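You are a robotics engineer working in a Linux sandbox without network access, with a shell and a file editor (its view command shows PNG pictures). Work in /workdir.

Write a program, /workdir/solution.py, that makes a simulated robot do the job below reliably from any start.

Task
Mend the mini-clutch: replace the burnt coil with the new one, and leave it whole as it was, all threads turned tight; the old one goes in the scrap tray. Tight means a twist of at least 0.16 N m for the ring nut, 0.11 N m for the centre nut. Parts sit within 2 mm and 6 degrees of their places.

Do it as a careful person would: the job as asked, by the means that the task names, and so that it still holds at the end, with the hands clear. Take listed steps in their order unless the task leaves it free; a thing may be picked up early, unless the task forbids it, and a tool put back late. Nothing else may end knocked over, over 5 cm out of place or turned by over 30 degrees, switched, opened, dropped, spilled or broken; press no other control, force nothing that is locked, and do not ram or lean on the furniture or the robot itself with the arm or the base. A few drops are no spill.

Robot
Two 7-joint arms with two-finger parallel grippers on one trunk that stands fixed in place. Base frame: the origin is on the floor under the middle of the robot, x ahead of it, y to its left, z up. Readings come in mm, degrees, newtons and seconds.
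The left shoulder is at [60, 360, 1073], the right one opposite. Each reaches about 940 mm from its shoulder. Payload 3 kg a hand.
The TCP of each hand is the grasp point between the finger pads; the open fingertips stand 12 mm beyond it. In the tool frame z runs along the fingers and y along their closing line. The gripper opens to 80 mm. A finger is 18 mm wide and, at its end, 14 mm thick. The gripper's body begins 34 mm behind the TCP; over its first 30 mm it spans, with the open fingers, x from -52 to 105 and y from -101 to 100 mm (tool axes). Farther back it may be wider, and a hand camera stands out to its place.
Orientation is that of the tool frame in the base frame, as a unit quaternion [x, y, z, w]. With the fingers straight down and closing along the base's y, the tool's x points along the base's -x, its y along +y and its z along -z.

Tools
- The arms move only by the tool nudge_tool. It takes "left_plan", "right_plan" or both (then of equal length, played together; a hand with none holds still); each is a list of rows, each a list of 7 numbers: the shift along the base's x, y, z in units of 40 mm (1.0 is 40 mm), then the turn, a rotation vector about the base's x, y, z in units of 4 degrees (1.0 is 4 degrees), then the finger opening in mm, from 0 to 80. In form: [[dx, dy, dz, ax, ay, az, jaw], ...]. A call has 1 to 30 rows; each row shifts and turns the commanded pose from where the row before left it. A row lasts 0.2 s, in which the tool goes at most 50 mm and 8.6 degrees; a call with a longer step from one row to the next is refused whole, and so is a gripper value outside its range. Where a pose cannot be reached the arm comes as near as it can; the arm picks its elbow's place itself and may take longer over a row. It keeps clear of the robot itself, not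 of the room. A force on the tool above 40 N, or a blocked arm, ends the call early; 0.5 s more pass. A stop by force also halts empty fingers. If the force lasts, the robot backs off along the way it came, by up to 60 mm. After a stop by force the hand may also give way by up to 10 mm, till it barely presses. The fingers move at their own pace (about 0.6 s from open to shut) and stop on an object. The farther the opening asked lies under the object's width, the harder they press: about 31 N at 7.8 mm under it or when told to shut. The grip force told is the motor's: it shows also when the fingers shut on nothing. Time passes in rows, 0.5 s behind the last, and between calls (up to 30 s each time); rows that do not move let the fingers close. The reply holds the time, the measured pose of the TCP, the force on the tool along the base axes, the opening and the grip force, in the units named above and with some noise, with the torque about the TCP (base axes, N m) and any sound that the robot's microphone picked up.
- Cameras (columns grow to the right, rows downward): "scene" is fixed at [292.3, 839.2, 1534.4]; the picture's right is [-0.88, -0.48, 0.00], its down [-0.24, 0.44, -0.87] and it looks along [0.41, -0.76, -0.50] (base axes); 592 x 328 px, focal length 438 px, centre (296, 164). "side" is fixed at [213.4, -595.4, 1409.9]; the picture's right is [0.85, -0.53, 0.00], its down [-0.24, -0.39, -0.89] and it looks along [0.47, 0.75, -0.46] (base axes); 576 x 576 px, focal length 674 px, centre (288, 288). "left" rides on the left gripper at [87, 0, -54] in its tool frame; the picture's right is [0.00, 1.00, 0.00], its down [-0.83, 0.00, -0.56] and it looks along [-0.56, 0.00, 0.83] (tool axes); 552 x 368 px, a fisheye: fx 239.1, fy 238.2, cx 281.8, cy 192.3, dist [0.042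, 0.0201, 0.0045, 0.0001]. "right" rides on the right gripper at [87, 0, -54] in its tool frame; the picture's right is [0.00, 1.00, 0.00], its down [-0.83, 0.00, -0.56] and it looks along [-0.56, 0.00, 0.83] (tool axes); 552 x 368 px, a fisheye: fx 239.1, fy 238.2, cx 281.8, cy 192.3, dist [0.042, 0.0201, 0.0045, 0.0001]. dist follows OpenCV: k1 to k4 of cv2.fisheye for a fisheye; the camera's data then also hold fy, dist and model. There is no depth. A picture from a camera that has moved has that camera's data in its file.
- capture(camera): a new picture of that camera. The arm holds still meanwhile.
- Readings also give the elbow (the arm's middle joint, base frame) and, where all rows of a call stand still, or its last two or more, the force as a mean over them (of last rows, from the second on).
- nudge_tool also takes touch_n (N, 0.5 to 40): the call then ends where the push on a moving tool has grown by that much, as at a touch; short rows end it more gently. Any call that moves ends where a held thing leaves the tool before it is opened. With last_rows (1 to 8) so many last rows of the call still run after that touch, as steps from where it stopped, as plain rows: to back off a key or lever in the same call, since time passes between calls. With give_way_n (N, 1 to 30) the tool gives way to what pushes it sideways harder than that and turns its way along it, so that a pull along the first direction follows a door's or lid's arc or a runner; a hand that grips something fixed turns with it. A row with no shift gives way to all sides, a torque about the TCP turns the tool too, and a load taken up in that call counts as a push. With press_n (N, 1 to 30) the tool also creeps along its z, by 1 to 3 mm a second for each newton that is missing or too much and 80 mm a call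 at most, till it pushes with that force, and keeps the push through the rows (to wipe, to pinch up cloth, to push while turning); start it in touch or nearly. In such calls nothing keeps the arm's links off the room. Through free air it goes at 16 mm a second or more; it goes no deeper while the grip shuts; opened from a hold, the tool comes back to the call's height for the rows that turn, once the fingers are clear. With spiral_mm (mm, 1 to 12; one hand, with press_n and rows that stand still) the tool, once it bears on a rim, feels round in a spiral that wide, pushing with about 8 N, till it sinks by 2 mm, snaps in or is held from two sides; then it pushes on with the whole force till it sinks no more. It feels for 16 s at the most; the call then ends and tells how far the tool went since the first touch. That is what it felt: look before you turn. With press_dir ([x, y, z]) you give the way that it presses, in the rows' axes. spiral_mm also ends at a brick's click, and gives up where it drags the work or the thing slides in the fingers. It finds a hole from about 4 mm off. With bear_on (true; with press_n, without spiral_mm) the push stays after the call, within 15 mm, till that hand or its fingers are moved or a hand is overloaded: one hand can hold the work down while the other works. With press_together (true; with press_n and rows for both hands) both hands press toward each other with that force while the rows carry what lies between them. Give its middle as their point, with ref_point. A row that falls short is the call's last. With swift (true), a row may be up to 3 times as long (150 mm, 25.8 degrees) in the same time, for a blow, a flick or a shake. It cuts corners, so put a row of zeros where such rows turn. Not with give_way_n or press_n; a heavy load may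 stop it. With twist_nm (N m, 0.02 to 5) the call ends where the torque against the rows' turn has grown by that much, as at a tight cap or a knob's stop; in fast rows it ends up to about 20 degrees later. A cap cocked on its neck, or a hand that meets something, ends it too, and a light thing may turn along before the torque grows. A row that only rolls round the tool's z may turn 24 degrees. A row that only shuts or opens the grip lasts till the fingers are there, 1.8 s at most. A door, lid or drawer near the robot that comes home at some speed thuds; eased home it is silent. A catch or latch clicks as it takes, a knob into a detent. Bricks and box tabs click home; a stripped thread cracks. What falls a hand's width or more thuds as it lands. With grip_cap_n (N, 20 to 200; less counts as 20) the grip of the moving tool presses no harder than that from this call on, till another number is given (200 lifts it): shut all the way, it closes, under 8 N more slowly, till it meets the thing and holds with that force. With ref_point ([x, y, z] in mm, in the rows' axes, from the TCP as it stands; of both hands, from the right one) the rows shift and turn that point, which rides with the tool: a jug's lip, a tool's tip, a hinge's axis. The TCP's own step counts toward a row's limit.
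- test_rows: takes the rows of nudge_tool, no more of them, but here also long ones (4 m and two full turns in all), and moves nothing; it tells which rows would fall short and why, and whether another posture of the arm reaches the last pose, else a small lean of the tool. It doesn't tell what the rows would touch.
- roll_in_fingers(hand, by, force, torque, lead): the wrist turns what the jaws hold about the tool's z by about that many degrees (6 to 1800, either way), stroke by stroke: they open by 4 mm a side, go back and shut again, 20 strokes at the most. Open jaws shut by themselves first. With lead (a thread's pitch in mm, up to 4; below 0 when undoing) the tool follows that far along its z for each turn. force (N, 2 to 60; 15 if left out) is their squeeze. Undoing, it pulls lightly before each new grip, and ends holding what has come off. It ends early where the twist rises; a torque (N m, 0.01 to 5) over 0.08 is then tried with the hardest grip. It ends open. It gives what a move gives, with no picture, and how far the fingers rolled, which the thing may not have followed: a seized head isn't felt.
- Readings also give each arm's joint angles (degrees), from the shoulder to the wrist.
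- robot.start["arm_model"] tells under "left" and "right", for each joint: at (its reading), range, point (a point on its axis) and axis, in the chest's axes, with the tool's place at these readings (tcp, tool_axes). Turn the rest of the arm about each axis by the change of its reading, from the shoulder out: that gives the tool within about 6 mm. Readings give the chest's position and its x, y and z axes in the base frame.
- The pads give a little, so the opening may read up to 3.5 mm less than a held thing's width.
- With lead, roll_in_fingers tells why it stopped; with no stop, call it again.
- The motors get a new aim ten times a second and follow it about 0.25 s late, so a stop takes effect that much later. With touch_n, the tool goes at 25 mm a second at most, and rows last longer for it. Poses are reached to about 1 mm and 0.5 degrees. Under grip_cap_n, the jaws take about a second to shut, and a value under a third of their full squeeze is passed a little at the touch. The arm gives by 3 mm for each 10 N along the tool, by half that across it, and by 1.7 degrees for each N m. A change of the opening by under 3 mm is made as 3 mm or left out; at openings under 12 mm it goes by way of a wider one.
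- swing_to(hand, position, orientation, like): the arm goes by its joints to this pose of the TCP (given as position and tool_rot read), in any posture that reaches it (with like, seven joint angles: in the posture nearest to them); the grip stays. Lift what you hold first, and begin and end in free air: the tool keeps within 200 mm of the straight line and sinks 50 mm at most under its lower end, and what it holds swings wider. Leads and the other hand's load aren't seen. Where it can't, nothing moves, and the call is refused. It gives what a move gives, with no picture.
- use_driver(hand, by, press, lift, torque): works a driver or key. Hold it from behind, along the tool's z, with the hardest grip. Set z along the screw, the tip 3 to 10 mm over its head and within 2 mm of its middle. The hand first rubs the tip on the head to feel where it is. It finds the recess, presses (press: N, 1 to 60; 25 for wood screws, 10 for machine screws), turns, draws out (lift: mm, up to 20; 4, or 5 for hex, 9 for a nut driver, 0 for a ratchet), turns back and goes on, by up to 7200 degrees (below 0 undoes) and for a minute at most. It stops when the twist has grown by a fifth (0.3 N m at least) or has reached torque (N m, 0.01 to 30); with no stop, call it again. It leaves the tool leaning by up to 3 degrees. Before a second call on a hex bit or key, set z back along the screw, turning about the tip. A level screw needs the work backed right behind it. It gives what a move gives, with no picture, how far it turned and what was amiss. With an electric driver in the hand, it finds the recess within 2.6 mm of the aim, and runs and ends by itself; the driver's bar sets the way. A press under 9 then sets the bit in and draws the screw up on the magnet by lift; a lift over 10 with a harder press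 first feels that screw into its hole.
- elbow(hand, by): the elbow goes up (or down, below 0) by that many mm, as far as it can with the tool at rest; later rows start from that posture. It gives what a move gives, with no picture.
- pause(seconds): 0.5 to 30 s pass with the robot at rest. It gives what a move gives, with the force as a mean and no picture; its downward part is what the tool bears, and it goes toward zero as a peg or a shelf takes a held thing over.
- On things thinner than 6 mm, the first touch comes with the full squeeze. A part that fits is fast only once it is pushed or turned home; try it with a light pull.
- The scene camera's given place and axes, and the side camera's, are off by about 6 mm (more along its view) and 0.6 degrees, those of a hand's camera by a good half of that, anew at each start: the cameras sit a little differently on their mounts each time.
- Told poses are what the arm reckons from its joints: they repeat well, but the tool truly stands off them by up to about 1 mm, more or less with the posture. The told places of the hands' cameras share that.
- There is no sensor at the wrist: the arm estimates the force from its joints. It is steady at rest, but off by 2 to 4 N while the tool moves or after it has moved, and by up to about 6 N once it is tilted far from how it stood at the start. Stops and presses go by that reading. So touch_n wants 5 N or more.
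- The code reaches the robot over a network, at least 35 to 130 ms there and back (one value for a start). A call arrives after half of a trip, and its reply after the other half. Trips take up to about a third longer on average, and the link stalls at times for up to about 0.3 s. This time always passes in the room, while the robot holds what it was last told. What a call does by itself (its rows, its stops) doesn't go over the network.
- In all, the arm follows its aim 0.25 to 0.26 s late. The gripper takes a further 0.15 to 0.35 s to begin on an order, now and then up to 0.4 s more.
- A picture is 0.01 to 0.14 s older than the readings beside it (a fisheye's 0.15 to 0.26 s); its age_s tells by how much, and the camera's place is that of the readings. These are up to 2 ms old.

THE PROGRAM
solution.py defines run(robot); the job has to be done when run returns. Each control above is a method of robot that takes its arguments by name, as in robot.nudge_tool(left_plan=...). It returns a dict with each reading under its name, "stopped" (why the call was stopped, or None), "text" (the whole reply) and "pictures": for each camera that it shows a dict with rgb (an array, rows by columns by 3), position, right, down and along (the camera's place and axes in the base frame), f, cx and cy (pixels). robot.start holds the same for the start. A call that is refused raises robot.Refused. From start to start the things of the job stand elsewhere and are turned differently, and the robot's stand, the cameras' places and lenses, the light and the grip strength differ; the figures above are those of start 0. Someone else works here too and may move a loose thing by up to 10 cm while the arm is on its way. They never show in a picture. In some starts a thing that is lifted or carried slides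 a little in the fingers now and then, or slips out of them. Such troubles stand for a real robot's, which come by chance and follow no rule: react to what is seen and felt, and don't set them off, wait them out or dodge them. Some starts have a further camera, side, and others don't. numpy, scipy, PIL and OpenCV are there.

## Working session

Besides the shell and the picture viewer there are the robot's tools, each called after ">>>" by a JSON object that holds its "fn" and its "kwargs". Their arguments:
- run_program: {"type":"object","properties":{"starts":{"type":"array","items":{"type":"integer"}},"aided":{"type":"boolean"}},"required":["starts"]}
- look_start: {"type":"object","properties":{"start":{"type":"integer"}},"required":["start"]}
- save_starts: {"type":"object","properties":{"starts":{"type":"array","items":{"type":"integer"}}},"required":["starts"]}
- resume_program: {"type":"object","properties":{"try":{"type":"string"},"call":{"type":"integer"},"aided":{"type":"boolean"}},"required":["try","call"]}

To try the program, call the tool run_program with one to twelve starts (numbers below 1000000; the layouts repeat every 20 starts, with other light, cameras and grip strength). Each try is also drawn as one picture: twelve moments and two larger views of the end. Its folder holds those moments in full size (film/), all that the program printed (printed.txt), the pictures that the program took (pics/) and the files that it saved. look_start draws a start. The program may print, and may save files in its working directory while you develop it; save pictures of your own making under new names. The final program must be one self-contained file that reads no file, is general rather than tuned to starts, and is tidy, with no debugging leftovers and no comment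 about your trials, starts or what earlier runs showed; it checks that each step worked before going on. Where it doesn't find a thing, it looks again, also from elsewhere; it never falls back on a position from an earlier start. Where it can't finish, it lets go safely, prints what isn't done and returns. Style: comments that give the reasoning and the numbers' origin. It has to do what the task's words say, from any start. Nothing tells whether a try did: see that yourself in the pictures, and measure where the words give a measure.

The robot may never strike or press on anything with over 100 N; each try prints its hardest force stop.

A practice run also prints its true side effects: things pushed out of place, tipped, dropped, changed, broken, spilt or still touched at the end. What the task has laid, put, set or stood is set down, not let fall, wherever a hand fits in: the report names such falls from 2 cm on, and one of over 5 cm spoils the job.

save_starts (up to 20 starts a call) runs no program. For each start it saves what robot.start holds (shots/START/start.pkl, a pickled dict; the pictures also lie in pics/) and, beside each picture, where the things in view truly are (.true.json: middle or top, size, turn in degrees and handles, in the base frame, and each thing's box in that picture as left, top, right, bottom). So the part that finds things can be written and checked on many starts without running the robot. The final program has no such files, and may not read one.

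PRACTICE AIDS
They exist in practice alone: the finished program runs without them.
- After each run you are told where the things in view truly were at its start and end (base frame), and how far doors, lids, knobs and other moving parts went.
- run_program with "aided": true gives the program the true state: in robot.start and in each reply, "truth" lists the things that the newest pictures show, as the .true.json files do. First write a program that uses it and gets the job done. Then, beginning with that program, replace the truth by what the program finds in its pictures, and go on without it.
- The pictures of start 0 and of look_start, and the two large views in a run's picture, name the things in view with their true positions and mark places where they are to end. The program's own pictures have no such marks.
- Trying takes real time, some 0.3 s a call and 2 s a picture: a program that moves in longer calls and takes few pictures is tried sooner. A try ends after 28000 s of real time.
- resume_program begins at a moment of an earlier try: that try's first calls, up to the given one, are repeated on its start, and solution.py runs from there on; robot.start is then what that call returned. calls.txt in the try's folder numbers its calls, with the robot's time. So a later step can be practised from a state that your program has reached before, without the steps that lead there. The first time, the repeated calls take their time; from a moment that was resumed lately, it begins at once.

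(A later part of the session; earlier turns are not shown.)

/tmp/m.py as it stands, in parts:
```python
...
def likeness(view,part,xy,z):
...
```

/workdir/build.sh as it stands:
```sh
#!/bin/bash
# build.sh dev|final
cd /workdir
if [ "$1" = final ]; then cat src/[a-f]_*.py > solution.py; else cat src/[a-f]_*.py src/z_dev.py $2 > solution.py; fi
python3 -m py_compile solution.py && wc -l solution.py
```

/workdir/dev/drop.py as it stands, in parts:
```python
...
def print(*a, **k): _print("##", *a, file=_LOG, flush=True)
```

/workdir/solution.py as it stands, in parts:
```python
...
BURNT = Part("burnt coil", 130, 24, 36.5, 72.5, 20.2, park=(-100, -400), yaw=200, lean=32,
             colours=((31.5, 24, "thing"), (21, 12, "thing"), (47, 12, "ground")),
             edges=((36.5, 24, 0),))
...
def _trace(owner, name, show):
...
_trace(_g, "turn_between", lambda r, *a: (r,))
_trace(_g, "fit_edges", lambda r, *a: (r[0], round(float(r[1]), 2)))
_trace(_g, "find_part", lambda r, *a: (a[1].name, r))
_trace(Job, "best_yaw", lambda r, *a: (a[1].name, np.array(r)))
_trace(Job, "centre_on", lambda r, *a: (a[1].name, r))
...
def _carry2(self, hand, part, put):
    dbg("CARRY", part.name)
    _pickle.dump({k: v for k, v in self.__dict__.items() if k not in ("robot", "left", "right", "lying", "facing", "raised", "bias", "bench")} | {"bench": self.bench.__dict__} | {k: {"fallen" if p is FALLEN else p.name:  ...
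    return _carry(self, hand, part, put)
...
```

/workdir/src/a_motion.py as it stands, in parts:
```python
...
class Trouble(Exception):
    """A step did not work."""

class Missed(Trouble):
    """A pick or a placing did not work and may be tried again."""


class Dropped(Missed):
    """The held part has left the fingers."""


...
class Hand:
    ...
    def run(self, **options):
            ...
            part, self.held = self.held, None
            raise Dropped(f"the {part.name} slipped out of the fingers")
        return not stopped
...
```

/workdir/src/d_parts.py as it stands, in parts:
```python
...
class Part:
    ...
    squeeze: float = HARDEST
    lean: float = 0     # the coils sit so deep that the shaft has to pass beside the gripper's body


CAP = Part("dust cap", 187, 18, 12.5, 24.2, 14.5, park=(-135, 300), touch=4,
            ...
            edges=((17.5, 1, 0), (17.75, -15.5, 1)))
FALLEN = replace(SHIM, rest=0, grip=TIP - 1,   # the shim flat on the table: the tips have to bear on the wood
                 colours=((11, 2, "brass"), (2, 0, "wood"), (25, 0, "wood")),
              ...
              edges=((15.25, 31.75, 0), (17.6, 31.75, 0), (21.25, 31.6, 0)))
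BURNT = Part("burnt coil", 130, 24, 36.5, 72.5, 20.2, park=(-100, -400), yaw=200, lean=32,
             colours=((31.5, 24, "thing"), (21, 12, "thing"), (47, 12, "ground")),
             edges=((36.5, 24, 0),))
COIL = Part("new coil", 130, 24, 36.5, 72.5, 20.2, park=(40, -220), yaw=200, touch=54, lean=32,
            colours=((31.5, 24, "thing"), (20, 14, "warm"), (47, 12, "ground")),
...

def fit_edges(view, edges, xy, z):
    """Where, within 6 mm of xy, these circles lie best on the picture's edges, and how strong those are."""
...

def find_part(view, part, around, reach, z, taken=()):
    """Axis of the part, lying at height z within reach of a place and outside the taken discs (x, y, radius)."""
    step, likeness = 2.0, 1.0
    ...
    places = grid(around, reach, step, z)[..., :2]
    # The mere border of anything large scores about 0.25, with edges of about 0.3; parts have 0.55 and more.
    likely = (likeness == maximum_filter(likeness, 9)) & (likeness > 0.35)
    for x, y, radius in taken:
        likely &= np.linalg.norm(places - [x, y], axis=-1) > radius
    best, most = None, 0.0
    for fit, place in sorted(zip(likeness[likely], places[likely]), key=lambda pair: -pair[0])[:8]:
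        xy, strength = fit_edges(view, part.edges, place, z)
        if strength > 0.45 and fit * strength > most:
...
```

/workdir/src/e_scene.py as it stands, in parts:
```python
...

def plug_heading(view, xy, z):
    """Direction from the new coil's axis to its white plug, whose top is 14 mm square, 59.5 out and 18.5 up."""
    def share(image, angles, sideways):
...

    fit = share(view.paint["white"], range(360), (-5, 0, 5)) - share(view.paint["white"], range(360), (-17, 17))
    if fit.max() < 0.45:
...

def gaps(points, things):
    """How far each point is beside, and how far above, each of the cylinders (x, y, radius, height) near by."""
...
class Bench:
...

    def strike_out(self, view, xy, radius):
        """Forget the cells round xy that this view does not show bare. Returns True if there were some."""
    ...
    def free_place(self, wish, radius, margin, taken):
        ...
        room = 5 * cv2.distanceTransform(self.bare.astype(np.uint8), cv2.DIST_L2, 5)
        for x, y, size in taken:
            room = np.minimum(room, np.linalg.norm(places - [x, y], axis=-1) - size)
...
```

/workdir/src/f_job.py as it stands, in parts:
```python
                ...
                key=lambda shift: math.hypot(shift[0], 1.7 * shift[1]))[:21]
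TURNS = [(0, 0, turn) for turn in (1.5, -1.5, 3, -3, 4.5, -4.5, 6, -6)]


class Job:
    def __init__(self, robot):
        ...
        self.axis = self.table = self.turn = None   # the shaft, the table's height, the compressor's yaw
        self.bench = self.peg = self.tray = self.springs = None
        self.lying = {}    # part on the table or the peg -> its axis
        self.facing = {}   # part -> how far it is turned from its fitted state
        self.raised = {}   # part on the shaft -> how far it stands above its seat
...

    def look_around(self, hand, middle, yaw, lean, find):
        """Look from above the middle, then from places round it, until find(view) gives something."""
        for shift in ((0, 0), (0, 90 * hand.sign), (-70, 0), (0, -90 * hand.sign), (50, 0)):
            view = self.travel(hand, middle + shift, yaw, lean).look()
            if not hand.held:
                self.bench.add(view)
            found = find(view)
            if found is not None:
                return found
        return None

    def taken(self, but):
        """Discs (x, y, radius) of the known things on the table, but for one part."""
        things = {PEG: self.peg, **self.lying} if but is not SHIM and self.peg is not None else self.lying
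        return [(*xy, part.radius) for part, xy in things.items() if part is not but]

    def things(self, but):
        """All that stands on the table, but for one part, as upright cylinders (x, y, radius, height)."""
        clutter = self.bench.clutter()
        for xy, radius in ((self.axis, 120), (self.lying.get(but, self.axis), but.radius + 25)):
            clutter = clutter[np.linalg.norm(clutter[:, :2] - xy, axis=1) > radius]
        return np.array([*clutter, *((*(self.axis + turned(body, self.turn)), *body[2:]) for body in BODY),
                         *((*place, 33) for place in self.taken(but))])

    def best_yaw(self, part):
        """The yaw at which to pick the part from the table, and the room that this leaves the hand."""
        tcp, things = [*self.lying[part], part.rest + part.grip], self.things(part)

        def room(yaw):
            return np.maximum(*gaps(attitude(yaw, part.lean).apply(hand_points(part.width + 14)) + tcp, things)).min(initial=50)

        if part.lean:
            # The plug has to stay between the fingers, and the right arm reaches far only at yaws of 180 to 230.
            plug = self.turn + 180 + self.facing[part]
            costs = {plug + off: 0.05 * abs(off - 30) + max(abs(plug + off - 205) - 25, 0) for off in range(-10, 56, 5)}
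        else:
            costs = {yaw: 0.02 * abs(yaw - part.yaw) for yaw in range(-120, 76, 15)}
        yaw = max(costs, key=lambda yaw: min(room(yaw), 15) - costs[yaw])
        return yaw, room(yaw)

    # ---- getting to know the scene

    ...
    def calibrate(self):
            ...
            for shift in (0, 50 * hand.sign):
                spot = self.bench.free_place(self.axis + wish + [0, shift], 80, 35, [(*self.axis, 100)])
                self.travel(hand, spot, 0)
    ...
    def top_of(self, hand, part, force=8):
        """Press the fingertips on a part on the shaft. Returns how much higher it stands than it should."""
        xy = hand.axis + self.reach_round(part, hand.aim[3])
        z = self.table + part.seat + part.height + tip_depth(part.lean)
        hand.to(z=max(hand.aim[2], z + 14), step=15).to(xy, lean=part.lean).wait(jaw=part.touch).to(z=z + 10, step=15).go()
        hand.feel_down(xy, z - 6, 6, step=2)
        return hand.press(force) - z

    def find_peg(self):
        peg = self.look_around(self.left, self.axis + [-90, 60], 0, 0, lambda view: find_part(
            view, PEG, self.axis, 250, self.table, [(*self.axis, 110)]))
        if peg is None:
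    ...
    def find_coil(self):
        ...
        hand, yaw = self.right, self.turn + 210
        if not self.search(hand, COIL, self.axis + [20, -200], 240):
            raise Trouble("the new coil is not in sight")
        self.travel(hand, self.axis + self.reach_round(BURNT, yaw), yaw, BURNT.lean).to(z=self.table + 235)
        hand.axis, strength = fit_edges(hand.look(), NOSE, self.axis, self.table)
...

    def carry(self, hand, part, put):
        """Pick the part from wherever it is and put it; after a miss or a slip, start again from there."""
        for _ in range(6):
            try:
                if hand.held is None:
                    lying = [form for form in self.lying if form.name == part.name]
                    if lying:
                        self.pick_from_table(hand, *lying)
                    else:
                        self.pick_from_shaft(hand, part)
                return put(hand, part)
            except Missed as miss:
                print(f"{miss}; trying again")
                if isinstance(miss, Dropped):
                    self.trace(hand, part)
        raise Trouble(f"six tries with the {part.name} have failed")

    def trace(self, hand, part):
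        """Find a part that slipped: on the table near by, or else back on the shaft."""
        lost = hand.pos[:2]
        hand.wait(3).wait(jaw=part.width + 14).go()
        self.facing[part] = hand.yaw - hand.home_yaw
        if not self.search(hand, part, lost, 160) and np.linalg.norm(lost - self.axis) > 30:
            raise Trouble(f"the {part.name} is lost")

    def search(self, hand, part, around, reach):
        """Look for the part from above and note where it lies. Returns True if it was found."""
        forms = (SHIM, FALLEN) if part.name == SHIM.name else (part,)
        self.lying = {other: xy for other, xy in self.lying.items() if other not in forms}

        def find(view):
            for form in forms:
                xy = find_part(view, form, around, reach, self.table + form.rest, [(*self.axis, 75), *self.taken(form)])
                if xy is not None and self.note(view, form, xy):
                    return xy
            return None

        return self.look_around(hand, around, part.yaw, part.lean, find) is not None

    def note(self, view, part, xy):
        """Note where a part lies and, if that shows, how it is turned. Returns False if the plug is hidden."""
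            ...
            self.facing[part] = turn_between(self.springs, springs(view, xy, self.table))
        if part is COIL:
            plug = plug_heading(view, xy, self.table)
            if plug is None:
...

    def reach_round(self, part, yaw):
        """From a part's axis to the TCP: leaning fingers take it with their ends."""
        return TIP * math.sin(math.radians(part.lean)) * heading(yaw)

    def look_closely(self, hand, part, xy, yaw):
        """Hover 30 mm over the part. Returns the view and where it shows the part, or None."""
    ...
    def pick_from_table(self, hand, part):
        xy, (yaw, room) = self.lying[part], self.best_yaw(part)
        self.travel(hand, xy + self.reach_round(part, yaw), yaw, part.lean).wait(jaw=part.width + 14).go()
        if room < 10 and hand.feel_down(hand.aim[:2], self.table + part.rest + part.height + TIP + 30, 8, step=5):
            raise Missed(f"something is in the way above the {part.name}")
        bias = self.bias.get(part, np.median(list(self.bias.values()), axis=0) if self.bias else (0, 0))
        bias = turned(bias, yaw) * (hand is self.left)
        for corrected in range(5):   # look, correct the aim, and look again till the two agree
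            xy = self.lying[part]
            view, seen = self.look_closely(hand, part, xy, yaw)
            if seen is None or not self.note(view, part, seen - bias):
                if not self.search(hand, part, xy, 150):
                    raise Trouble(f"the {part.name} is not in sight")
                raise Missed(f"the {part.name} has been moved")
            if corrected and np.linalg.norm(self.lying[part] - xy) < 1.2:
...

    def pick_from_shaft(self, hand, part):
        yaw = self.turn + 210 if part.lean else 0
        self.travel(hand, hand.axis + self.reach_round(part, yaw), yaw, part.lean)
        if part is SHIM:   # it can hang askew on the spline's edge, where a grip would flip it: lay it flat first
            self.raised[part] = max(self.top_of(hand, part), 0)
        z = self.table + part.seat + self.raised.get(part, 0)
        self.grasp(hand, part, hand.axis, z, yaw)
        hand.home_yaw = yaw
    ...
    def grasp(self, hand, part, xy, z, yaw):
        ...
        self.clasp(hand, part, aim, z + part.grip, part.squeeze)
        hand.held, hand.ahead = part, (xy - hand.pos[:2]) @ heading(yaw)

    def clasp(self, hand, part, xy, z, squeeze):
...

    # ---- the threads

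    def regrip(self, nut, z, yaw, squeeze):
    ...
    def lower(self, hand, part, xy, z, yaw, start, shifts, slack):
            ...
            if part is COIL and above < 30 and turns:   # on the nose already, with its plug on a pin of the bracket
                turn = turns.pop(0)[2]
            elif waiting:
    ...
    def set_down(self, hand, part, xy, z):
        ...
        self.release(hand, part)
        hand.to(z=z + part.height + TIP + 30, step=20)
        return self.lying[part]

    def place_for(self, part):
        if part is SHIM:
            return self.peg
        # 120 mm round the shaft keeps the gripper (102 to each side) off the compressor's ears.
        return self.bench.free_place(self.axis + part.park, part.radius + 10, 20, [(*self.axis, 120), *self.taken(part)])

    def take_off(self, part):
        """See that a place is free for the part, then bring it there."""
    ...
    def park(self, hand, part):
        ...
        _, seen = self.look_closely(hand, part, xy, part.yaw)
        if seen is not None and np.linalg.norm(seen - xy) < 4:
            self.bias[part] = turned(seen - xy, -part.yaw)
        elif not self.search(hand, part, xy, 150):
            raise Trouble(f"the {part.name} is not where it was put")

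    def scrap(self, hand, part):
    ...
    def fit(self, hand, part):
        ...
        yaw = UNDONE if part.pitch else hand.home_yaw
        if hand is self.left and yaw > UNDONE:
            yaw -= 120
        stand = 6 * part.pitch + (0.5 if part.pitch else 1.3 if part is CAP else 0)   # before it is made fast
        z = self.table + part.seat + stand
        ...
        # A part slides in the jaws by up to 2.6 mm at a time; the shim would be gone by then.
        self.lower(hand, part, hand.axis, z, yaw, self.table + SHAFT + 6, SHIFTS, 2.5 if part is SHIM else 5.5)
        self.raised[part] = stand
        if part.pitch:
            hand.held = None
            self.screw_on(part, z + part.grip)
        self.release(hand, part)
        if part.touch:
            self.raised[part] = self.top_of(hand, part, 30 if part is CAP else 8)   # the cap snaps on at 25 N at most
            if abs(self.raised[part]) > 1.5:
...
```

View /workdir/pics/b.png

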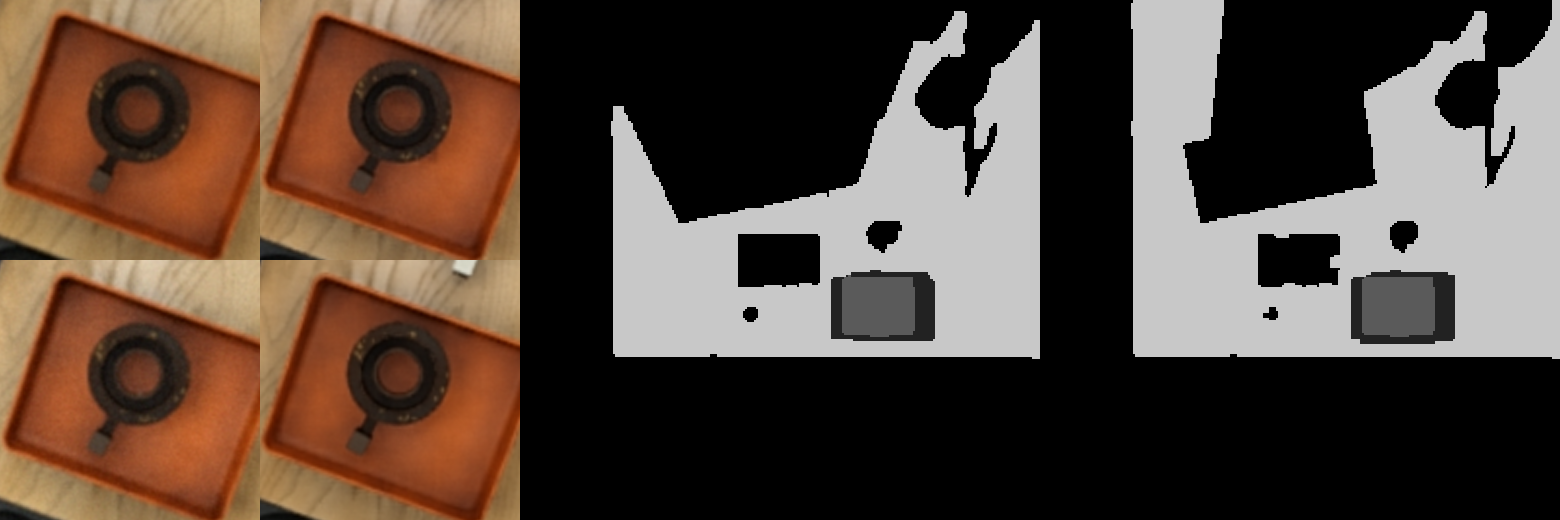

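```bash
cd /workdir && rm -rf src_old3 && cp -r src src_old3 && python3 - <<'EOF'
import re
def sub(path, old, new, count=1):
    s=open(path).read()
    assert s.count(old)>=1, (path, old)
    assert count!=1 or s.count(old)==1, (path, old, s.count(old))
    open(path,'w').write(s.replace(old,new))
A,B,D,E,F=[f'src/{n}.py' for n in ('a_motion','b_view','d_parts','e_scene','f_job')]

sub(A,'''class Missed(Trouble):
    """A pick or a placing did not work and may be tried again."""


class Dropped(Missed):
    """The held part has left the fingers."""
''','''class Missed(Trouble):
    """A pick or a placing did not work, or the part slipped; it may be tried again."""
''')
sub(A,'raise Dropped(','raise Missed(')

sub(D,'''    lean: float = 0     # the coils sit so deep that the shaft has to pass beside the gripper's body
''','''    lean: float = 0     # the coils sit so deep that the shaft has to pass beside the gripper's body
    plug: str = ""      # paint of a coil's plug
''')
sub(D,'''park=(-100, -400), yaw=200, lean=32,''','''park=(-100, -400), yaw=200, touch=54, lean=32, plug="thing",''')
sub(D,'''park=(40, -220), yaw=200, touch=54, lean=32,''','''park=(40, -220), yaw=200, touch=54, lean=32, plug="white",''')
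sub(D,'''FALLEN = replace(SHIM, rest=0, grip=TIP - 1,   # the shim flat on the table: the tips have to bear on the wood''',
      '''FALLEN = replace(SHIM, rest=0, grip=TIP - 1, touch=0,   # the shim flat on the table: the tips have to bear on the wood''')
sub(D,'''def find_part(view, part, around, reach, z, taken=()):
    """Axis of the part, lying at height z within reach of a place and outside the taken discs (x, y, radius)."""''',
'''def find_part(view, part, around, reach, z, possible=lambda xy: True):
    """Axis of the part, lying at height z within reach of a place, and where that is possible."""''')
sub(D,'''    # The mere border of anything large scores about 0.25, with edges of about 0.3; parts have 0.55 and more.
    likely = (likeness == maximum_filter(likeness, 9)) & (likeness > 0.35)
    for x, y, radius in taken:
        likely &= np.linalg.norm(places - [x, y], axis=-1) > radius
    best, most = None, 0.0
    for fit, place in sorted(zip(likeness[likely], places[likely]), key=lambda pair: -pair[0])[:8]:
''','''    # The mere border of anything large scores about 0.25, with edges of about 0.3. Parts have 0.55 and more
    # for both, but for a centre nut on its side, which mirrors the wood.
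    likely = (likeness == maximum_filter(likeness, 9)) & (likeness > (0.2 if part is NUT else 0.35))
    candidates = [(fit, place) for fit, place in zip(likeness[likely], places[likely]) if possible(place)]
    best, most = None, 0.0
    for fit, place in sorted(candidates, key=lambda pair: -pair[0])[:8]:
''')

sub(E,'''def plug_heading(view, xy, z):
    """Direction from the new coil's axis to its white plug, whose top is 14 mm square, 59.5 out and 18.5 up."""''',
'''def plug_heading(view, coil, xy, z):
    """Direction from a coil's axis to its plug, whose top is 14 mm square, 59.5 out and 18.5 up."""''')
sub(E,'''share(view.paint["white"], range(360), (-5, 0, 5)) - share(view.paint["white"], range(360), (-17, 17))''',
'''share(view.paint[coil.plug], range(360), (-5, 0, 5)) - share(view.paint[coil.plug], range(360), (-17, 17))''')
sub(E,'''def gaps(points, things):''','''def posture(view, part, xy, z):
    """The cap or the centre nut from straight above: its middle, the directions that its axis may have if it
    lies on its side (the likelier first), and whether it shows the cap's dark hollow."""
    patches = blobs(view.sample(view.paint[part.colours[0][2]], grid(xy, 25, 0.5, z + 0.8 * part.height)) > 0.5, 100)
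    if not patches:
        raise Missed(f"the {part.name} has been moved")
    nearest = min(patches, key=lambda patch: np.linalg.norm(patch.mean(0) - 50))
    middle, sides, angle = cv2.minAreaRect(nearest[:, ::-1] / 2)
    middle = xy - 25 + middle
    # On its side it looks about 2 mm longer than it is high; on its end, at least 4.5 mm wider than that.
    axes = [angle + 90 * k for k in np.argsort(abs(np.array(sides) - part.height - 2)) if min(sides) < part.height + 3.3]
    rings = [[middle + radius * heading(angle) for angle in range(0, 360, 15)] for radius in (5, 10.7)]
    inside, rim = view.sample(view.rgb, at_height(np.array(rings), z + part.height))[..., 0].mean(1)
    return middle, axes, part is CAP and inside < 0.8 * rim   # the hollow reads 0.5 of the rim, the top 1.2


def gaps(points, things):''')
sub(E,'''    def strike_out(self''','''    def was_free(self, xy, radius):
        """Whether a part can have come to lie here: most of the disc has been seen empty."""
        disc = np.linalg.norm(self.cells[..., :2] - xy, axis=-1) < radius
        return (self.bare | self.tray)[disc].sum() > 0.4 * disc.sum()

    def strike_out(self''')

s=open(F).read()
def between(a,b,new):
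    global s
    i=s.index(a); j=s.index(b,i)
    s=s[:i]+new+s[j:]
def rep(old,new):
    global s
    assert s.count(old)==1,(old,s.count(old))
    s=s.replace(old,new)

rep('''TURNS = [(0, 0, turn) for turn in (1.5, -1.5, 3, -3, 4.5, -4.5, 6, -6)]
''','''TURNS = (1.5, -1.5, 3, -3, 4.5, -4.5, 6, -6)
TIP_FROM, TIP_TO = -27, 47   # leans at which the camera, and the lug opposite, still clear the table by 7 mm
''')
rep("turn = turns.pop(0)[2]","turn = turns.pop(0)")
between('    def look_around(','    # ---- getting to know','''    def look_around(self, hand, middle, yaw, lean, find):
        """Look from above the middle, then from places round it, until find(view) gives something."""
        for ahead, aside in ((0, 0), (0, 90), (-70, 0), (0, -90), (50, 0), (-70, 200), (-70, -180)):
            view = self.travel(hand, middle + [ahead, aside * hand.sign], yaw, lean).look()
            if not hand.held:
                self.bench.add(view)
            found = find(view)
            if found is not None:
                return found
        return None

    def taken(self, but):
        """The known things on the table, but for one part, as upright cylinders (x, y, radius, height)."""
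        things = {PEG: self.peg, **self.lying} if but is not SHIM and self.peg is not None else self.lying
        return [(*xy, part.radius, part.rest + part.height) for part, xy in things.items() if part is not but]

    def things(self, but):
        """All that stands on the table, but for one part, as such cylinders."""
        clutter = self.bench.clutter()
        clutter[np.linalg.norm(clutter[:, :2] - self.axis, axis=1) < 120, 3] = 8   # the base plate
        for xy, radius in ((self.peg, PEG.radius + 15), (self.lying.get(but, self.peg), but.radius + 25)):
            clutter = clutter[np.linalg.norm(clutter[:, :2] - xy, axis=1) > radius]
        return np.array([*clutter, *((*(self.axis + turned(body, self.turn)), *body[2:]) for body in BODY),
                         *self.taken(but)])

    def free_place(self, part, wish, margin):
        # 120 mm round the shaft keeps the gripper (102 to each side) off the compressor's ears.
        return self.bench.free_place(wish, part.radius + 10, margin, [(*self.axis, 120, 0), *self.taken(part)])

    def yaws_for(self, part):
        """The yaws at which the hand can take a part from the table, each with its cost in mm of room."""
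        if part.plug:
            # The plug has to stay between the fingers, and the right arm reaches far only at yaws of 180 to 230.
            plug = self.turn + 180 + self.facing[part]
            return {plug + off: 0.05 * abs(off - 30) + max(abs(plug + off - 205) - 25, 0) for off in range(-10, 56, 5)}
        return {yaw: 0.02 * abs(yaw - part.yaw) for yaw in range(-210, 76, 15)}

    def approach(self, hand, part, yaws, ahead, up, lean, opening):
        """Choose the yaw at which the hand has room with its TCP so far ahead of a lying part and up from the
        table, and come down by feel to 40 mm above that pose. Returns the yaw."""
        xy, things = self.lying[part], self.things(part)

        def room(yaw):
            points = attitude(yaw, lean).apply(hand_points(opening)) + [*(xy + ahead * heading(yaw)), up]
            return np.maximum(*gaps(points, things)).min(initial=15)

        yaw = max(yaws, key=lambda yaw: room(yaw) - yaws[yaw])
        if room(yaw) < -8:   # the map draws things larger than they are by about that much
            raise Missed(f"the hand has no room at the {part.name}")
        aim, z = xy + ahead * heading(yaw), self.table + up + 40
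        self.travel(hand, aim, yaw, lean).wait(jaw=opening).go()
        hand.sync().feel_down(aim, z, 8, step=5)
        if np.linalg.norm(hand.sync().pos - [*aim, z]) > 8:
            raise Missed(f"the hand does not get to the {part.name}")
        return yaw

''')
rep("[(*self.axis, 100)]","[(*self.axis, 100, 0)]")
rep('''        hand.to(z=max(hand.aim[2], z + 14), step=15).to(xy, lean=part.lean).wait(jaw=part.touch).to(z=z + 10, step=15).go()
        hand.feel_down(xy, z - 6, 6, step=2)
''','''        hand.to(z=max(hand.aim[2], z + 14), step=15).to(xy, lean=part.lean).wait(jaw=part.touch).go()
        if not hand.feel_down(xy, z + 8, 6):
            hand.to(xy, z - 6, step=2).run(touch_n=6)
''')
rep('''view, PEG, self.axis, 250, self.table, [(*self.axis, 110)]))''','''view, PEG, self.axis, 250, self.table, lambda xy: np.linalg.norm(xy - self.axis) > 110))''')
rep('''if not self.search(hand, COIL, self.axis + [20, -200], 240):''','''if self.search(hand, COIL, self.axis + [20, -200]) is None:''')
between('    def carry(','    def note(','''    def carry(self, hand, part, put):
        """Pick the part and put it. After a miss or a slip, find out where it is and start again from there."""
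        for misses in range(12):
            try:
                if misses and hand.held is None:
                    self.trace(hand, part)
                if hand.held is None:
                    lying = [form for form in forms(part) if form in self.lying]
                    if lying:
                        self.pick_from_table(hand, *lying)
                    else:
                        self.pick_from_shaft(hand, part)
                return put(hand, part)
            except Missed as miss:
                print(f"{miss}; trying again")
        raise Trouble(f"twelve tries with the {part.name} have failed")

    def search(self, hand, part, around):
        """Look for the part on the table till two views agree, and note where it lies. Returns its form, or None."""
        self.lying = {other: xy for other, xy in self.lying.items() if other not in forms(part)}
        seen = []

        def possible(form, xy):
            if form is SHIM:
                return np.linalg.norm(xy - self.peg) < 10
            apart = all(np.linalg.norm(xy - thing[:2]) > thing[2] for thing in [(*self.axis, 75), *self.taken(form)])
            return apart and (form is COIL or self.bench.was_free(xy, 0.7 * form.radius))

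        def find(view):
            for form in forms(part):
                xy = find_part(view, form, around, 320, self.table + form.rest, functools.partial(possible, form))
                if xy is not None:
                    if any(np.linalg.norm(xy - other) < 10 for other in seen) and self.note(view, form, xy):
                        return form
                    seen.append(xy)
            return None

        return self.look_around(hand, around, part.yaw, part.lean, find)

''')
rep('''        if part is COIL:
            plug = plug_heading(view, xy, self.table)''','''        if part.plug:
            plug = plug_heading(view, part, xy, self.table)''')
between('        xy, (yaw, room) = self.lying[part]','        bias = self.bias.get','''        ahead = TIP * math.sin(math.radians(part.lean))
        yaw = self.approach(hand, part, self.yaws_for(part), ahead, part.rest + part.grip, part.lean, part.width + 14)
''')
rep('''                if not self.search(hand, part, xy, 150):
                    raise Trouble(f"the {part.name} is not in sight")
                raise Missed(f"the {part.name} has been moved")''','''                raise Missed(f"the {part.name} is not where it was")''')
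rep('''        yaw = self.turn + 210 if part.lean else 0
        self.travel(hand, hand.axis + self.reach_round(part, yaw), yaw, part.lean)
        if part is SHIM:   # it can hang askew on the spline's edge, where a grip would flip it: lay it flat first
            self.raised[part] = max(self.top_of(hand, part), 0)
''','''        yaw = self.turn + 210 if part.lean else 0
        self.travel(hand, hand.axis + self.reach_round(part, yaw), yaw, part.lean)
        # What has fallen back may hang askew or high, and so may the shim at any time: lay it flat first.
        if part.touch and (fallen_back or part is SHIM):
            self.raised[part] = max(self.top_of(hand, part), 0)
''')
rep("def pick_from_shaft(self, hand, part):","def pick_from_shaft(self, hand, part, fallen_back):")
rep("self.pick_from_shaft(hand, part)","self.pick_from_shaft(hand, part, misses > 0)")
rep('''    # ---- the threads
''','''    # ---- after a miss or a slip

    def trace(self, hand, part):
        """Find the part, and see to it that it can be picked. If it is not on the table, only the shaft is left."""
        before = dict(self.lying)
        hand.sync(turn=True).wait(3).wait(jaw=max(hand.width, part.width + 14)).go()
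        form = self.search(hand, part, hand.pos[:2])
        if form is None or form is SHIM:
            return
        stuck = form in before and np.linalg.norm(self.lying[form] - before[form]) < 10   # the last try failed here
        way = self.free_place(form, self.lying[form], 30) - self.lying[form]
        if stuck and np.linalg.norm(way) > 15:
            self.drag(hand, form, way)
        elif part in (CAP, NUT):
            self.stand_up(hand, part, stuck)

    def drag(self, hand, part, way):
        """Slide a part that lies against something into the open: the fingertips hold it better than the wood does."""
        lean = part.lean or -20   # away from whatever is in the way
        self.approach(hand, part, self.yaws_for(part), 0, part.height + tip_depth(lean), lean, part.touch)
        xy = self.lying.pop(part)
        hand.feel_down(xy, self.table + tip_depth(lean) - 2, 6)
        hand.sync().wait(2).to(xy + way, step=4).run(press_n=6, press_dir=[0, 0, -1])
        hand.sync().by(30, step=10).go()
        raise Missed(f"the {part.name} had to be slid into the open")

    def stand_up(self, hand, part, stuck):
        """The two small parts tumble when they fall. If this one has, tip it a quarter turn further."""
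        self.approach(hand, part, self.yaws_for(part), 70, 50, 15, part.width + 14)   # puts the camera right over it
        hand.feel_down(hand.aim[:2], self.table + 50, 8, step=5)
        self.lying[part], axes, hollow = posture(hand.sync().look(), part, self.lying[part], self.table)
        if not (axes or hollow or stuck):   # a centre nut on its head shows only in the jaws: they meet its flange
            return
        tumbled = replace(part, width=2 * part.radius - 1, grip=tip_depth(TIP_FROM) + 1.5, lean=TIP_FROM, squeeze=30)
        for axis in axes or [None]:
            yaws = self.yaws_for(tumbled) if axis is None else {
                yaw: 0.02 * abs(yaw) for yaw in axis + np.arange(-360, 181, 180) if DONE_UP <= yaw <= UNDONE}
            yaw = self.approach(hand, part, yaws, -5, tumbled.grip, TIP_FROM, tumbled.width + 14)
            with contextlib.suppress(Missed):   # by its end faces it is too narrow
                self.grasp(hand, tumbled, self.lying[part], self.table, yaw)
                break
        else:
            raise Missed(f"the jaws do not fit the tumbled {part.name}")
        del self.lying[part]
        # Always set down at the same yaw, so that each tipping carries on from the one before.
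        self.ferry(hand.by(30, step=8), self.place_for(part), 0).to(lean=TIP_TO).go()
        hand.feel_down(hand.aim[:2], self.table + tip_depth(TIP_TO) - 3, 6)
        self.release(hand, tumbled)
        hand.wait(2).by(50, step=15).to(lean=0).go()
        raise Missed(f"the {part.name} had tumbled")

    # ---- the threads
''')
between('    def place_for(','    def take_off(','''    def place_for(self, part):
        return self.peg if part is SHIM else self.free_place(part, self.axis + part.park, 20)

''')
rep('''        if seen is not None and np.linalg.norm(seen - xy) < 4:
            self.bias[part] = turned(seen - xy, -part.yaw)
        elif not self.search(hand, part, xy, 150):
            raise Trouble(f"the {part.name} is not where it was put")
''','''        if seen is None or np.linalg.norm(seen - xy) > 4:
            del self.lying[part]
            raise Missed(f"the {part.name} is not where it was put")
        self.bias[part] = turned(seen - xy, -part.yaw)
''')
rep('''        self.lower(hand, part, hand.axis, z, yaw, self.table + SHAFT + 6, SHIFTS, 2.5 if part is SHIM else 5.5)
''','''        try:
            self.lower(hand, part, hand.axis, z, yaw, self.table + SHAFT + 6, SHIFTS, 2.5 if part is SHIM else 5.5)
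        except Missed:
            if hand.held:   # it may sit badly in the jaws: put it down, to be found and gripped afresh
                self.set_down(hand, part, self.place_for(part), self.table + part.rest)
                del self.lying[part]
            raise
''')
open(F,'w').write(s)
sub(E,"for x, y, size in taken:","for x, y, size, _ in taken:")
sub(D,'''def fit_edges(view''','''def forms(part):
    """How a part can lie when it is off the shaft."""
    return (SHIM, FALLEN) if part is SHIM else (part,)


def fit_edges(view''')
EOF
grep -n "def let_go" -A16 src/f_job.py
```

```text
569:    def let_go(self, hand):
570-        """Put down what is held, in a free place or else right below; then open and rise."""
571-        hand.rows = []
572-        hand.sync(turn=True)
573-        with contextlib.suppress(Trouble, self.robot.Refused):
574-            if hand.held:
575-                self.carry(hand, SHIM if hand.held is FALLEN else hand.held, self.park)
576-        with contextlib.suppress(Trouble, self.robot.Refused):
577-            if hand.held:
578-                hand.feel_down(hand.pos[:2], self.table, 9, step=5)
579-            hand.held = None
580-            hand.sync(turn=True).wait(jaw=max(hand.jaw, hand.width + 14))
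581-            hand.to(z=hand.aim[2] if self.table is None else max(hand.aim[2], self.table + TRAVEL)).go()
582-
583-
584-def run(robot):
585-    job = Job(robot)
```

```bash
cd /workdir && cat > dev/ed.py <<'EOF'
A,B,C,D,E,F,Z=[f'/workdir/src/{n}.py' for n in ('a_motion','b_view','c_calib','d_parts','e_scene','f_job','z_dev')]
def sub(path, old, new, count=1):
    s=open(path).read()
    assert s.count(old)>=1, (path, old)
    assert count!=1 or s.count(old)==1, (path, old, s.count(old))
    open(path,'w').write(s.replace(old,new))
def between(path,a,b,new):
    s=open(path).read(); i=s.index(a); j=s.index(b,i)
    open(path,'w').write(s[:i]+new+s[j:])
EOF
python3 - <<'EOF'
exec(open('dev/ed.py').read())
import re
sub(F,"(50, 0), (-70, 200), (-70, -180)):","(50, 0), (-70, 200)):")
sub(F,"things = {PEG: self.peg, **self.lying} if but is not SHIM and self.peg is not None else self.lying","things = self.lying if but is SHIM else {PEG: self.peg, **self.lying}")
sub(F,"range(-210, 76, 15)}","range(-180, 76, 15)}")
sub(F,"if DONE_UP <= yaw <= UNDONE}","if -180 <= yaw <= 75}")
sub(F,'''        self.bench = self.peg = self.tray = self.springs = None
''','''        self.bench = self.peg = self.tray = self.springs = None
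        self.tried = None  # where a stray part was last found, till it is gripped
''')
sub(F,'''        before = dict(self.lying)
''','')
sub(F,'''        stuck = form in before and np.linalg.norm(self.lying[form] - before[form]) < 10   # the last try failed here
        way = self.free_place(form, self.lying[form], 30) - self.lying[form]
''','''        xy = self.lying[form]
        stuck = self.tried is not None and np.linalg.norm(xy - self.tried) < 10
        self.tried, way = None if stuck else xy, self.free_place(form, xy, 30) - xy
''')
sub(F,"        xy = self.lying.pop(part)\n","        xy = self.lying[part]\n")
sub(F,'''        hand.held, hand.ahead = part, (xy - hand.pos[:2]) @ heading(yaw)
''','''        hand.held, hand.ahead, self.tried = part, (xy - hand.pos[:2]) @ heading(yaw), None
''')
sub(F,'''            del self.lying[part]
            raise Missed(f"the {part.name} is not where it was put")''','''            raise Missed(f"the {part.name} is not where it was put")''')
sub(F,'''self.table + part.rest)
                del self.lying[part]
''','''self.table + part.rest)
''')
sub(F,"hand.to(z=z + part.height + TIP + 30, step=20)\n","hand.to(z=z + part.height + TIP + 30, step=20).go()\n")
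sub(F,'''        if hand is self.left and yaw > UNDONE:
            yaw -= 120
''','''        if not (part.pitch or part.plug):
            yaw = (yaw + 60) % 120 - 60   # the clutch plate repeats thrice in a turn, the others are round
''')
sub(F,'''    def reach_round(self, part, yaw):
        """From a part's axis to the TCP: leaning fingers take it with their ends."""
        return TIP * math.sin(math.radians(part.lean)) * heading(yaw)

''','')
sub(F,'''        ahead = TIP * math.sin(math.radians(part.lean))
        yaw = self.approach(hand, part, self.yaws_for(part), ahead,''','''        yaw = self.approach(hand, part, self.yaws_for(part), part.ahead,''')
sub(F,"self.reach_round(part, hand.aim[3])","part.ahead * heading(hand.aim[3])")
sub(F,"self.reach_round(BURNT, yaw)","BURNT.ahead * heading(yaw)")
sub(F,"self.reach_round(part, yaw)","part.ahead * heading(yaw)",0)
sub(F,"yaws, -5, tumbled.grip","yaws, tumbled.ahead, tumbled.grip")
sub(D,'''    plug: str = ""      # paint of a coil's plug
''','''    plug: str = ""      # paint of a coil's plug

    @property
    def ahead(self):
        """From its axis to the TCP, along heading(yaw): leaning fingers take it with their ends."""
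        return TIP * math.sin(math.radians(self.lean))
''')
sub(Z,'''_trace(Job, "best_yaw", lambda r, *a: (a[1].name, np.array(r)))''','''_trace(Job, "approach", lambda r, *a: (a[2].name, "yaw", r))
_trace(_g, "posture", lambda r, *a: r)
_trace(Job, "search", lambda r, *a: (a[2].name, r and a[0].lying[r]))''')
sub(Z,'''_trace(_g, "fit_edges", lambda r, *a: (r[0], round(float(r[1]), 2)))\n''','''_trace(_g, "fit_edges", lambda r, *a: (r[0], round(float(r[1]), 2)))\n''')
sub(Z,'''f"state_{self.robot.n:03d}_{put.__name__}_{part''','''f"state_{self.robot.n:03d}_{part''')
EOF
./build.sh dev && python3 -m pyflakes solution.py 2>/dev/null | head; grep -n "def trace" -A50 src/f_job.py
```

```text
1273 solution.py
358:    def trace(self, hand, part):
359-        """Find the part, and see to it that it can be picked. If it is not on the table, only the shaft is left."""
360-        hand.sync(turn=True).wait(3).wait(jaw=max(hand.width, part.width + 14)).go()
361-        form = self.search(hand, part, hand.pos[:2])
362-        if form is None or form is SHIM:
363-            return
364-        xy = self.lying[form]
365-        stuck = self.tried is not None and np.linalg.norm(xy - self.tried) < 10
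366-        self.tried, way = None if stuck else xy, self.free_place(form, xy, 30) - xy
367-        if stuck and np.linalg.norm(way) > 15:
368-            self.drag(hand, form, way)
369-        elif part in (CAP, NUT):
370-            self.stand_up(hand, part, stuck)
371-
372-    def drag(self, hand, part, way):
373-        """Slide a part that lies against something into the open: the fingertips hold it better than the wood does."""
374-        lean = part.lean or -20   # away from whatever is in the way
375-        self.approach(hand, part, self.yaws_for(part), 0, part.height + tip_depth(lean), lean, part.touch)
376-        xy = self.lying[part]
377-        hand.feel_down(xy, self.table + tip_depth(lean) - 2, 6)
378-        hand.sync().wait(2).to(xy + way, step=4).run(press_n=6, press_dir=[0, 0, -1])
379-        hand.sync().by(30, step=10).go()
380-        raise Missed(f"the {part.name} had to be slid into the open")
381-
382-    def stand_up(self, hand, part, stuck):
383-        """The two small parts tumble when they fall. If this one has, tip it a quarter turn further."""
384-        self.approach(hand, part, self.yaws_for(part), 70, 50, 15, part.width + 14)   # puts the camera right over it
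385-        hand.feel_down(hand.aim[:2], self.table + 50, 8, step=5)
386-        self.lying[part], axes, hollow = posture(hand.sync().look(), part, self.lying[part], self.table)
387-        if not (axes or hollow or stuck):   # a centre nut on its head shows only in the jaws: they meet its flange
388-            return
389-        tumbled = replace(part, width=2 * part.radius - 1, grip=tip_depth(TIP_FROM) + 1.5, lean=TIP_FROM, squeeze=30)
390-        for axis in axes or [None]:
391-            yaws = self.yaws_for(tumbled) if axis is None else {
392-                yaw: 0.02 * abs(yaw) for yaw in axis + np.arange(-360, 181, 180) if -180 <= yaw <= 75}
393-            yaw = self.approach(hand, part, yaws, tumbled.ahead, tumbled.grip, TIP_FROM, tumbled.width + 14)
394-            with contextlib.suppress(Missed):   # by its end faces it is too narrow
395-                self.grasp(hand, tumbled, self.lying[part], self.table, yaw)
396-                break
397-        else:
398-            raise Missed(f"the jaws do not fit the tumbled {part.name}")
399-        del self.lying[part]
400-        # Always set down at the same yaw, so that each tipping carries on from the one before.
401-        self.ferry(hand.by(30, step=8), self.place_for(part), 0).to(lean=TIP_TO).go()
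402-        hand.feel_down(hand.aim[:2], self.table + tip_depth(TIP_TO) - 3, 6)
403-        self.release(hand, tumbled)
404-        hand.wait(2).by(50, step=15).to(lean=0).go()
405-        raise Missed(f"the {part.name} had tumbled")
406-
407-    # ---- the threads
408-
```

```bash
cd /workdir && python3 - <<'EOF'
exec(open('dev/ed.py').read())
sub(F,'''        if not (part.pitch or part.plug):
            yaw = (yaw + 60) % 120 - 60   # the clutch plate repeats thrice in a turn, the others are round
''','''        if not part.plug:   # within the wrist's range: the clutch plate repeats thrice in a turn, the others are round
            yaw = next(yaw + turn for turn in (0, -120, 120, -240, 240, -360, 360) if DONE_UP <= yaw + turn <= UNDONE)
''')
EOF
cat > dev/slip.py <<'EOF'

# experiment: let go of each part once on its way, to practise the recovery
_rng = None; _done = set()
_ferry = Job.ferry
def _ferry2(self, hand, xy, yaw):
    global _rng
    if _rng is None: _rng = np.random.default_rng(int(self.robot.start["pictures"]["left"]["rgb"].astype(int).sum()))
    part = hand.held; hand.go(); p = hand.aim[:3].copy()
    _ferry(self, hand, xy, yaw)
    key = (part.name, np.linalg.norm(xy - self.axis) < 10)
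    if key in _done or part.lean < 0 or part.name not in WHICH: return hand
    _done.add(key)
    if key[1] and _rng.random() < FIT_SKIP: return hand
    rows = hand.rows; pos = p + 40 * np.cumsum(np.array(rows)[:, :3], 0)
    far = np.linalg.norm(pos[:, :2] - self.axis, axis=1); up = pos[:, 2] - self.table - part.grip
    if part.name == "gap shim":
        hand.go(); d = _rng.uniform(16, 40) * heading(_rng.uniform(0, 360))
        hand.to(self.peg + d).go() if not key[1] else None
        if key[1]: return hand
        hand.to(z=self.table + 55).wait(jaw=50).wait(3); hand.held = None; hand.run()
    else:
        ok = [k for k in range(len(rows)) if far[k] > 135 and up[k] < MAXUP]
        if not ok: return hand
        k = _rng.choice(ok)
        hand.rows = rows[:k + 2]
        for j in range(max(k - 1, 0), len(hand.rows)): hand.rows[j] = [*hand.rows[j][:6], min(80, part.width + 14)]
        hand.jaw = min(80, part.width + 14); hand.held = None; hand.wait(4).run()
    hand.sync(turn=True)
    raise Missed(f"EXPERIMENT let go of the {part.name}")
Job.ferry = _ferry2
WHICH = ("dust cap", "centre nut", "gap shim", "ring nut", "burnt coil", "new coil", "pulley", "clutch plate"); MAXUP = 110; FIT_SKIP = 0.5
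EOF
./build.sh dev dev/slip.py
```

```text
1304 solution.py
```

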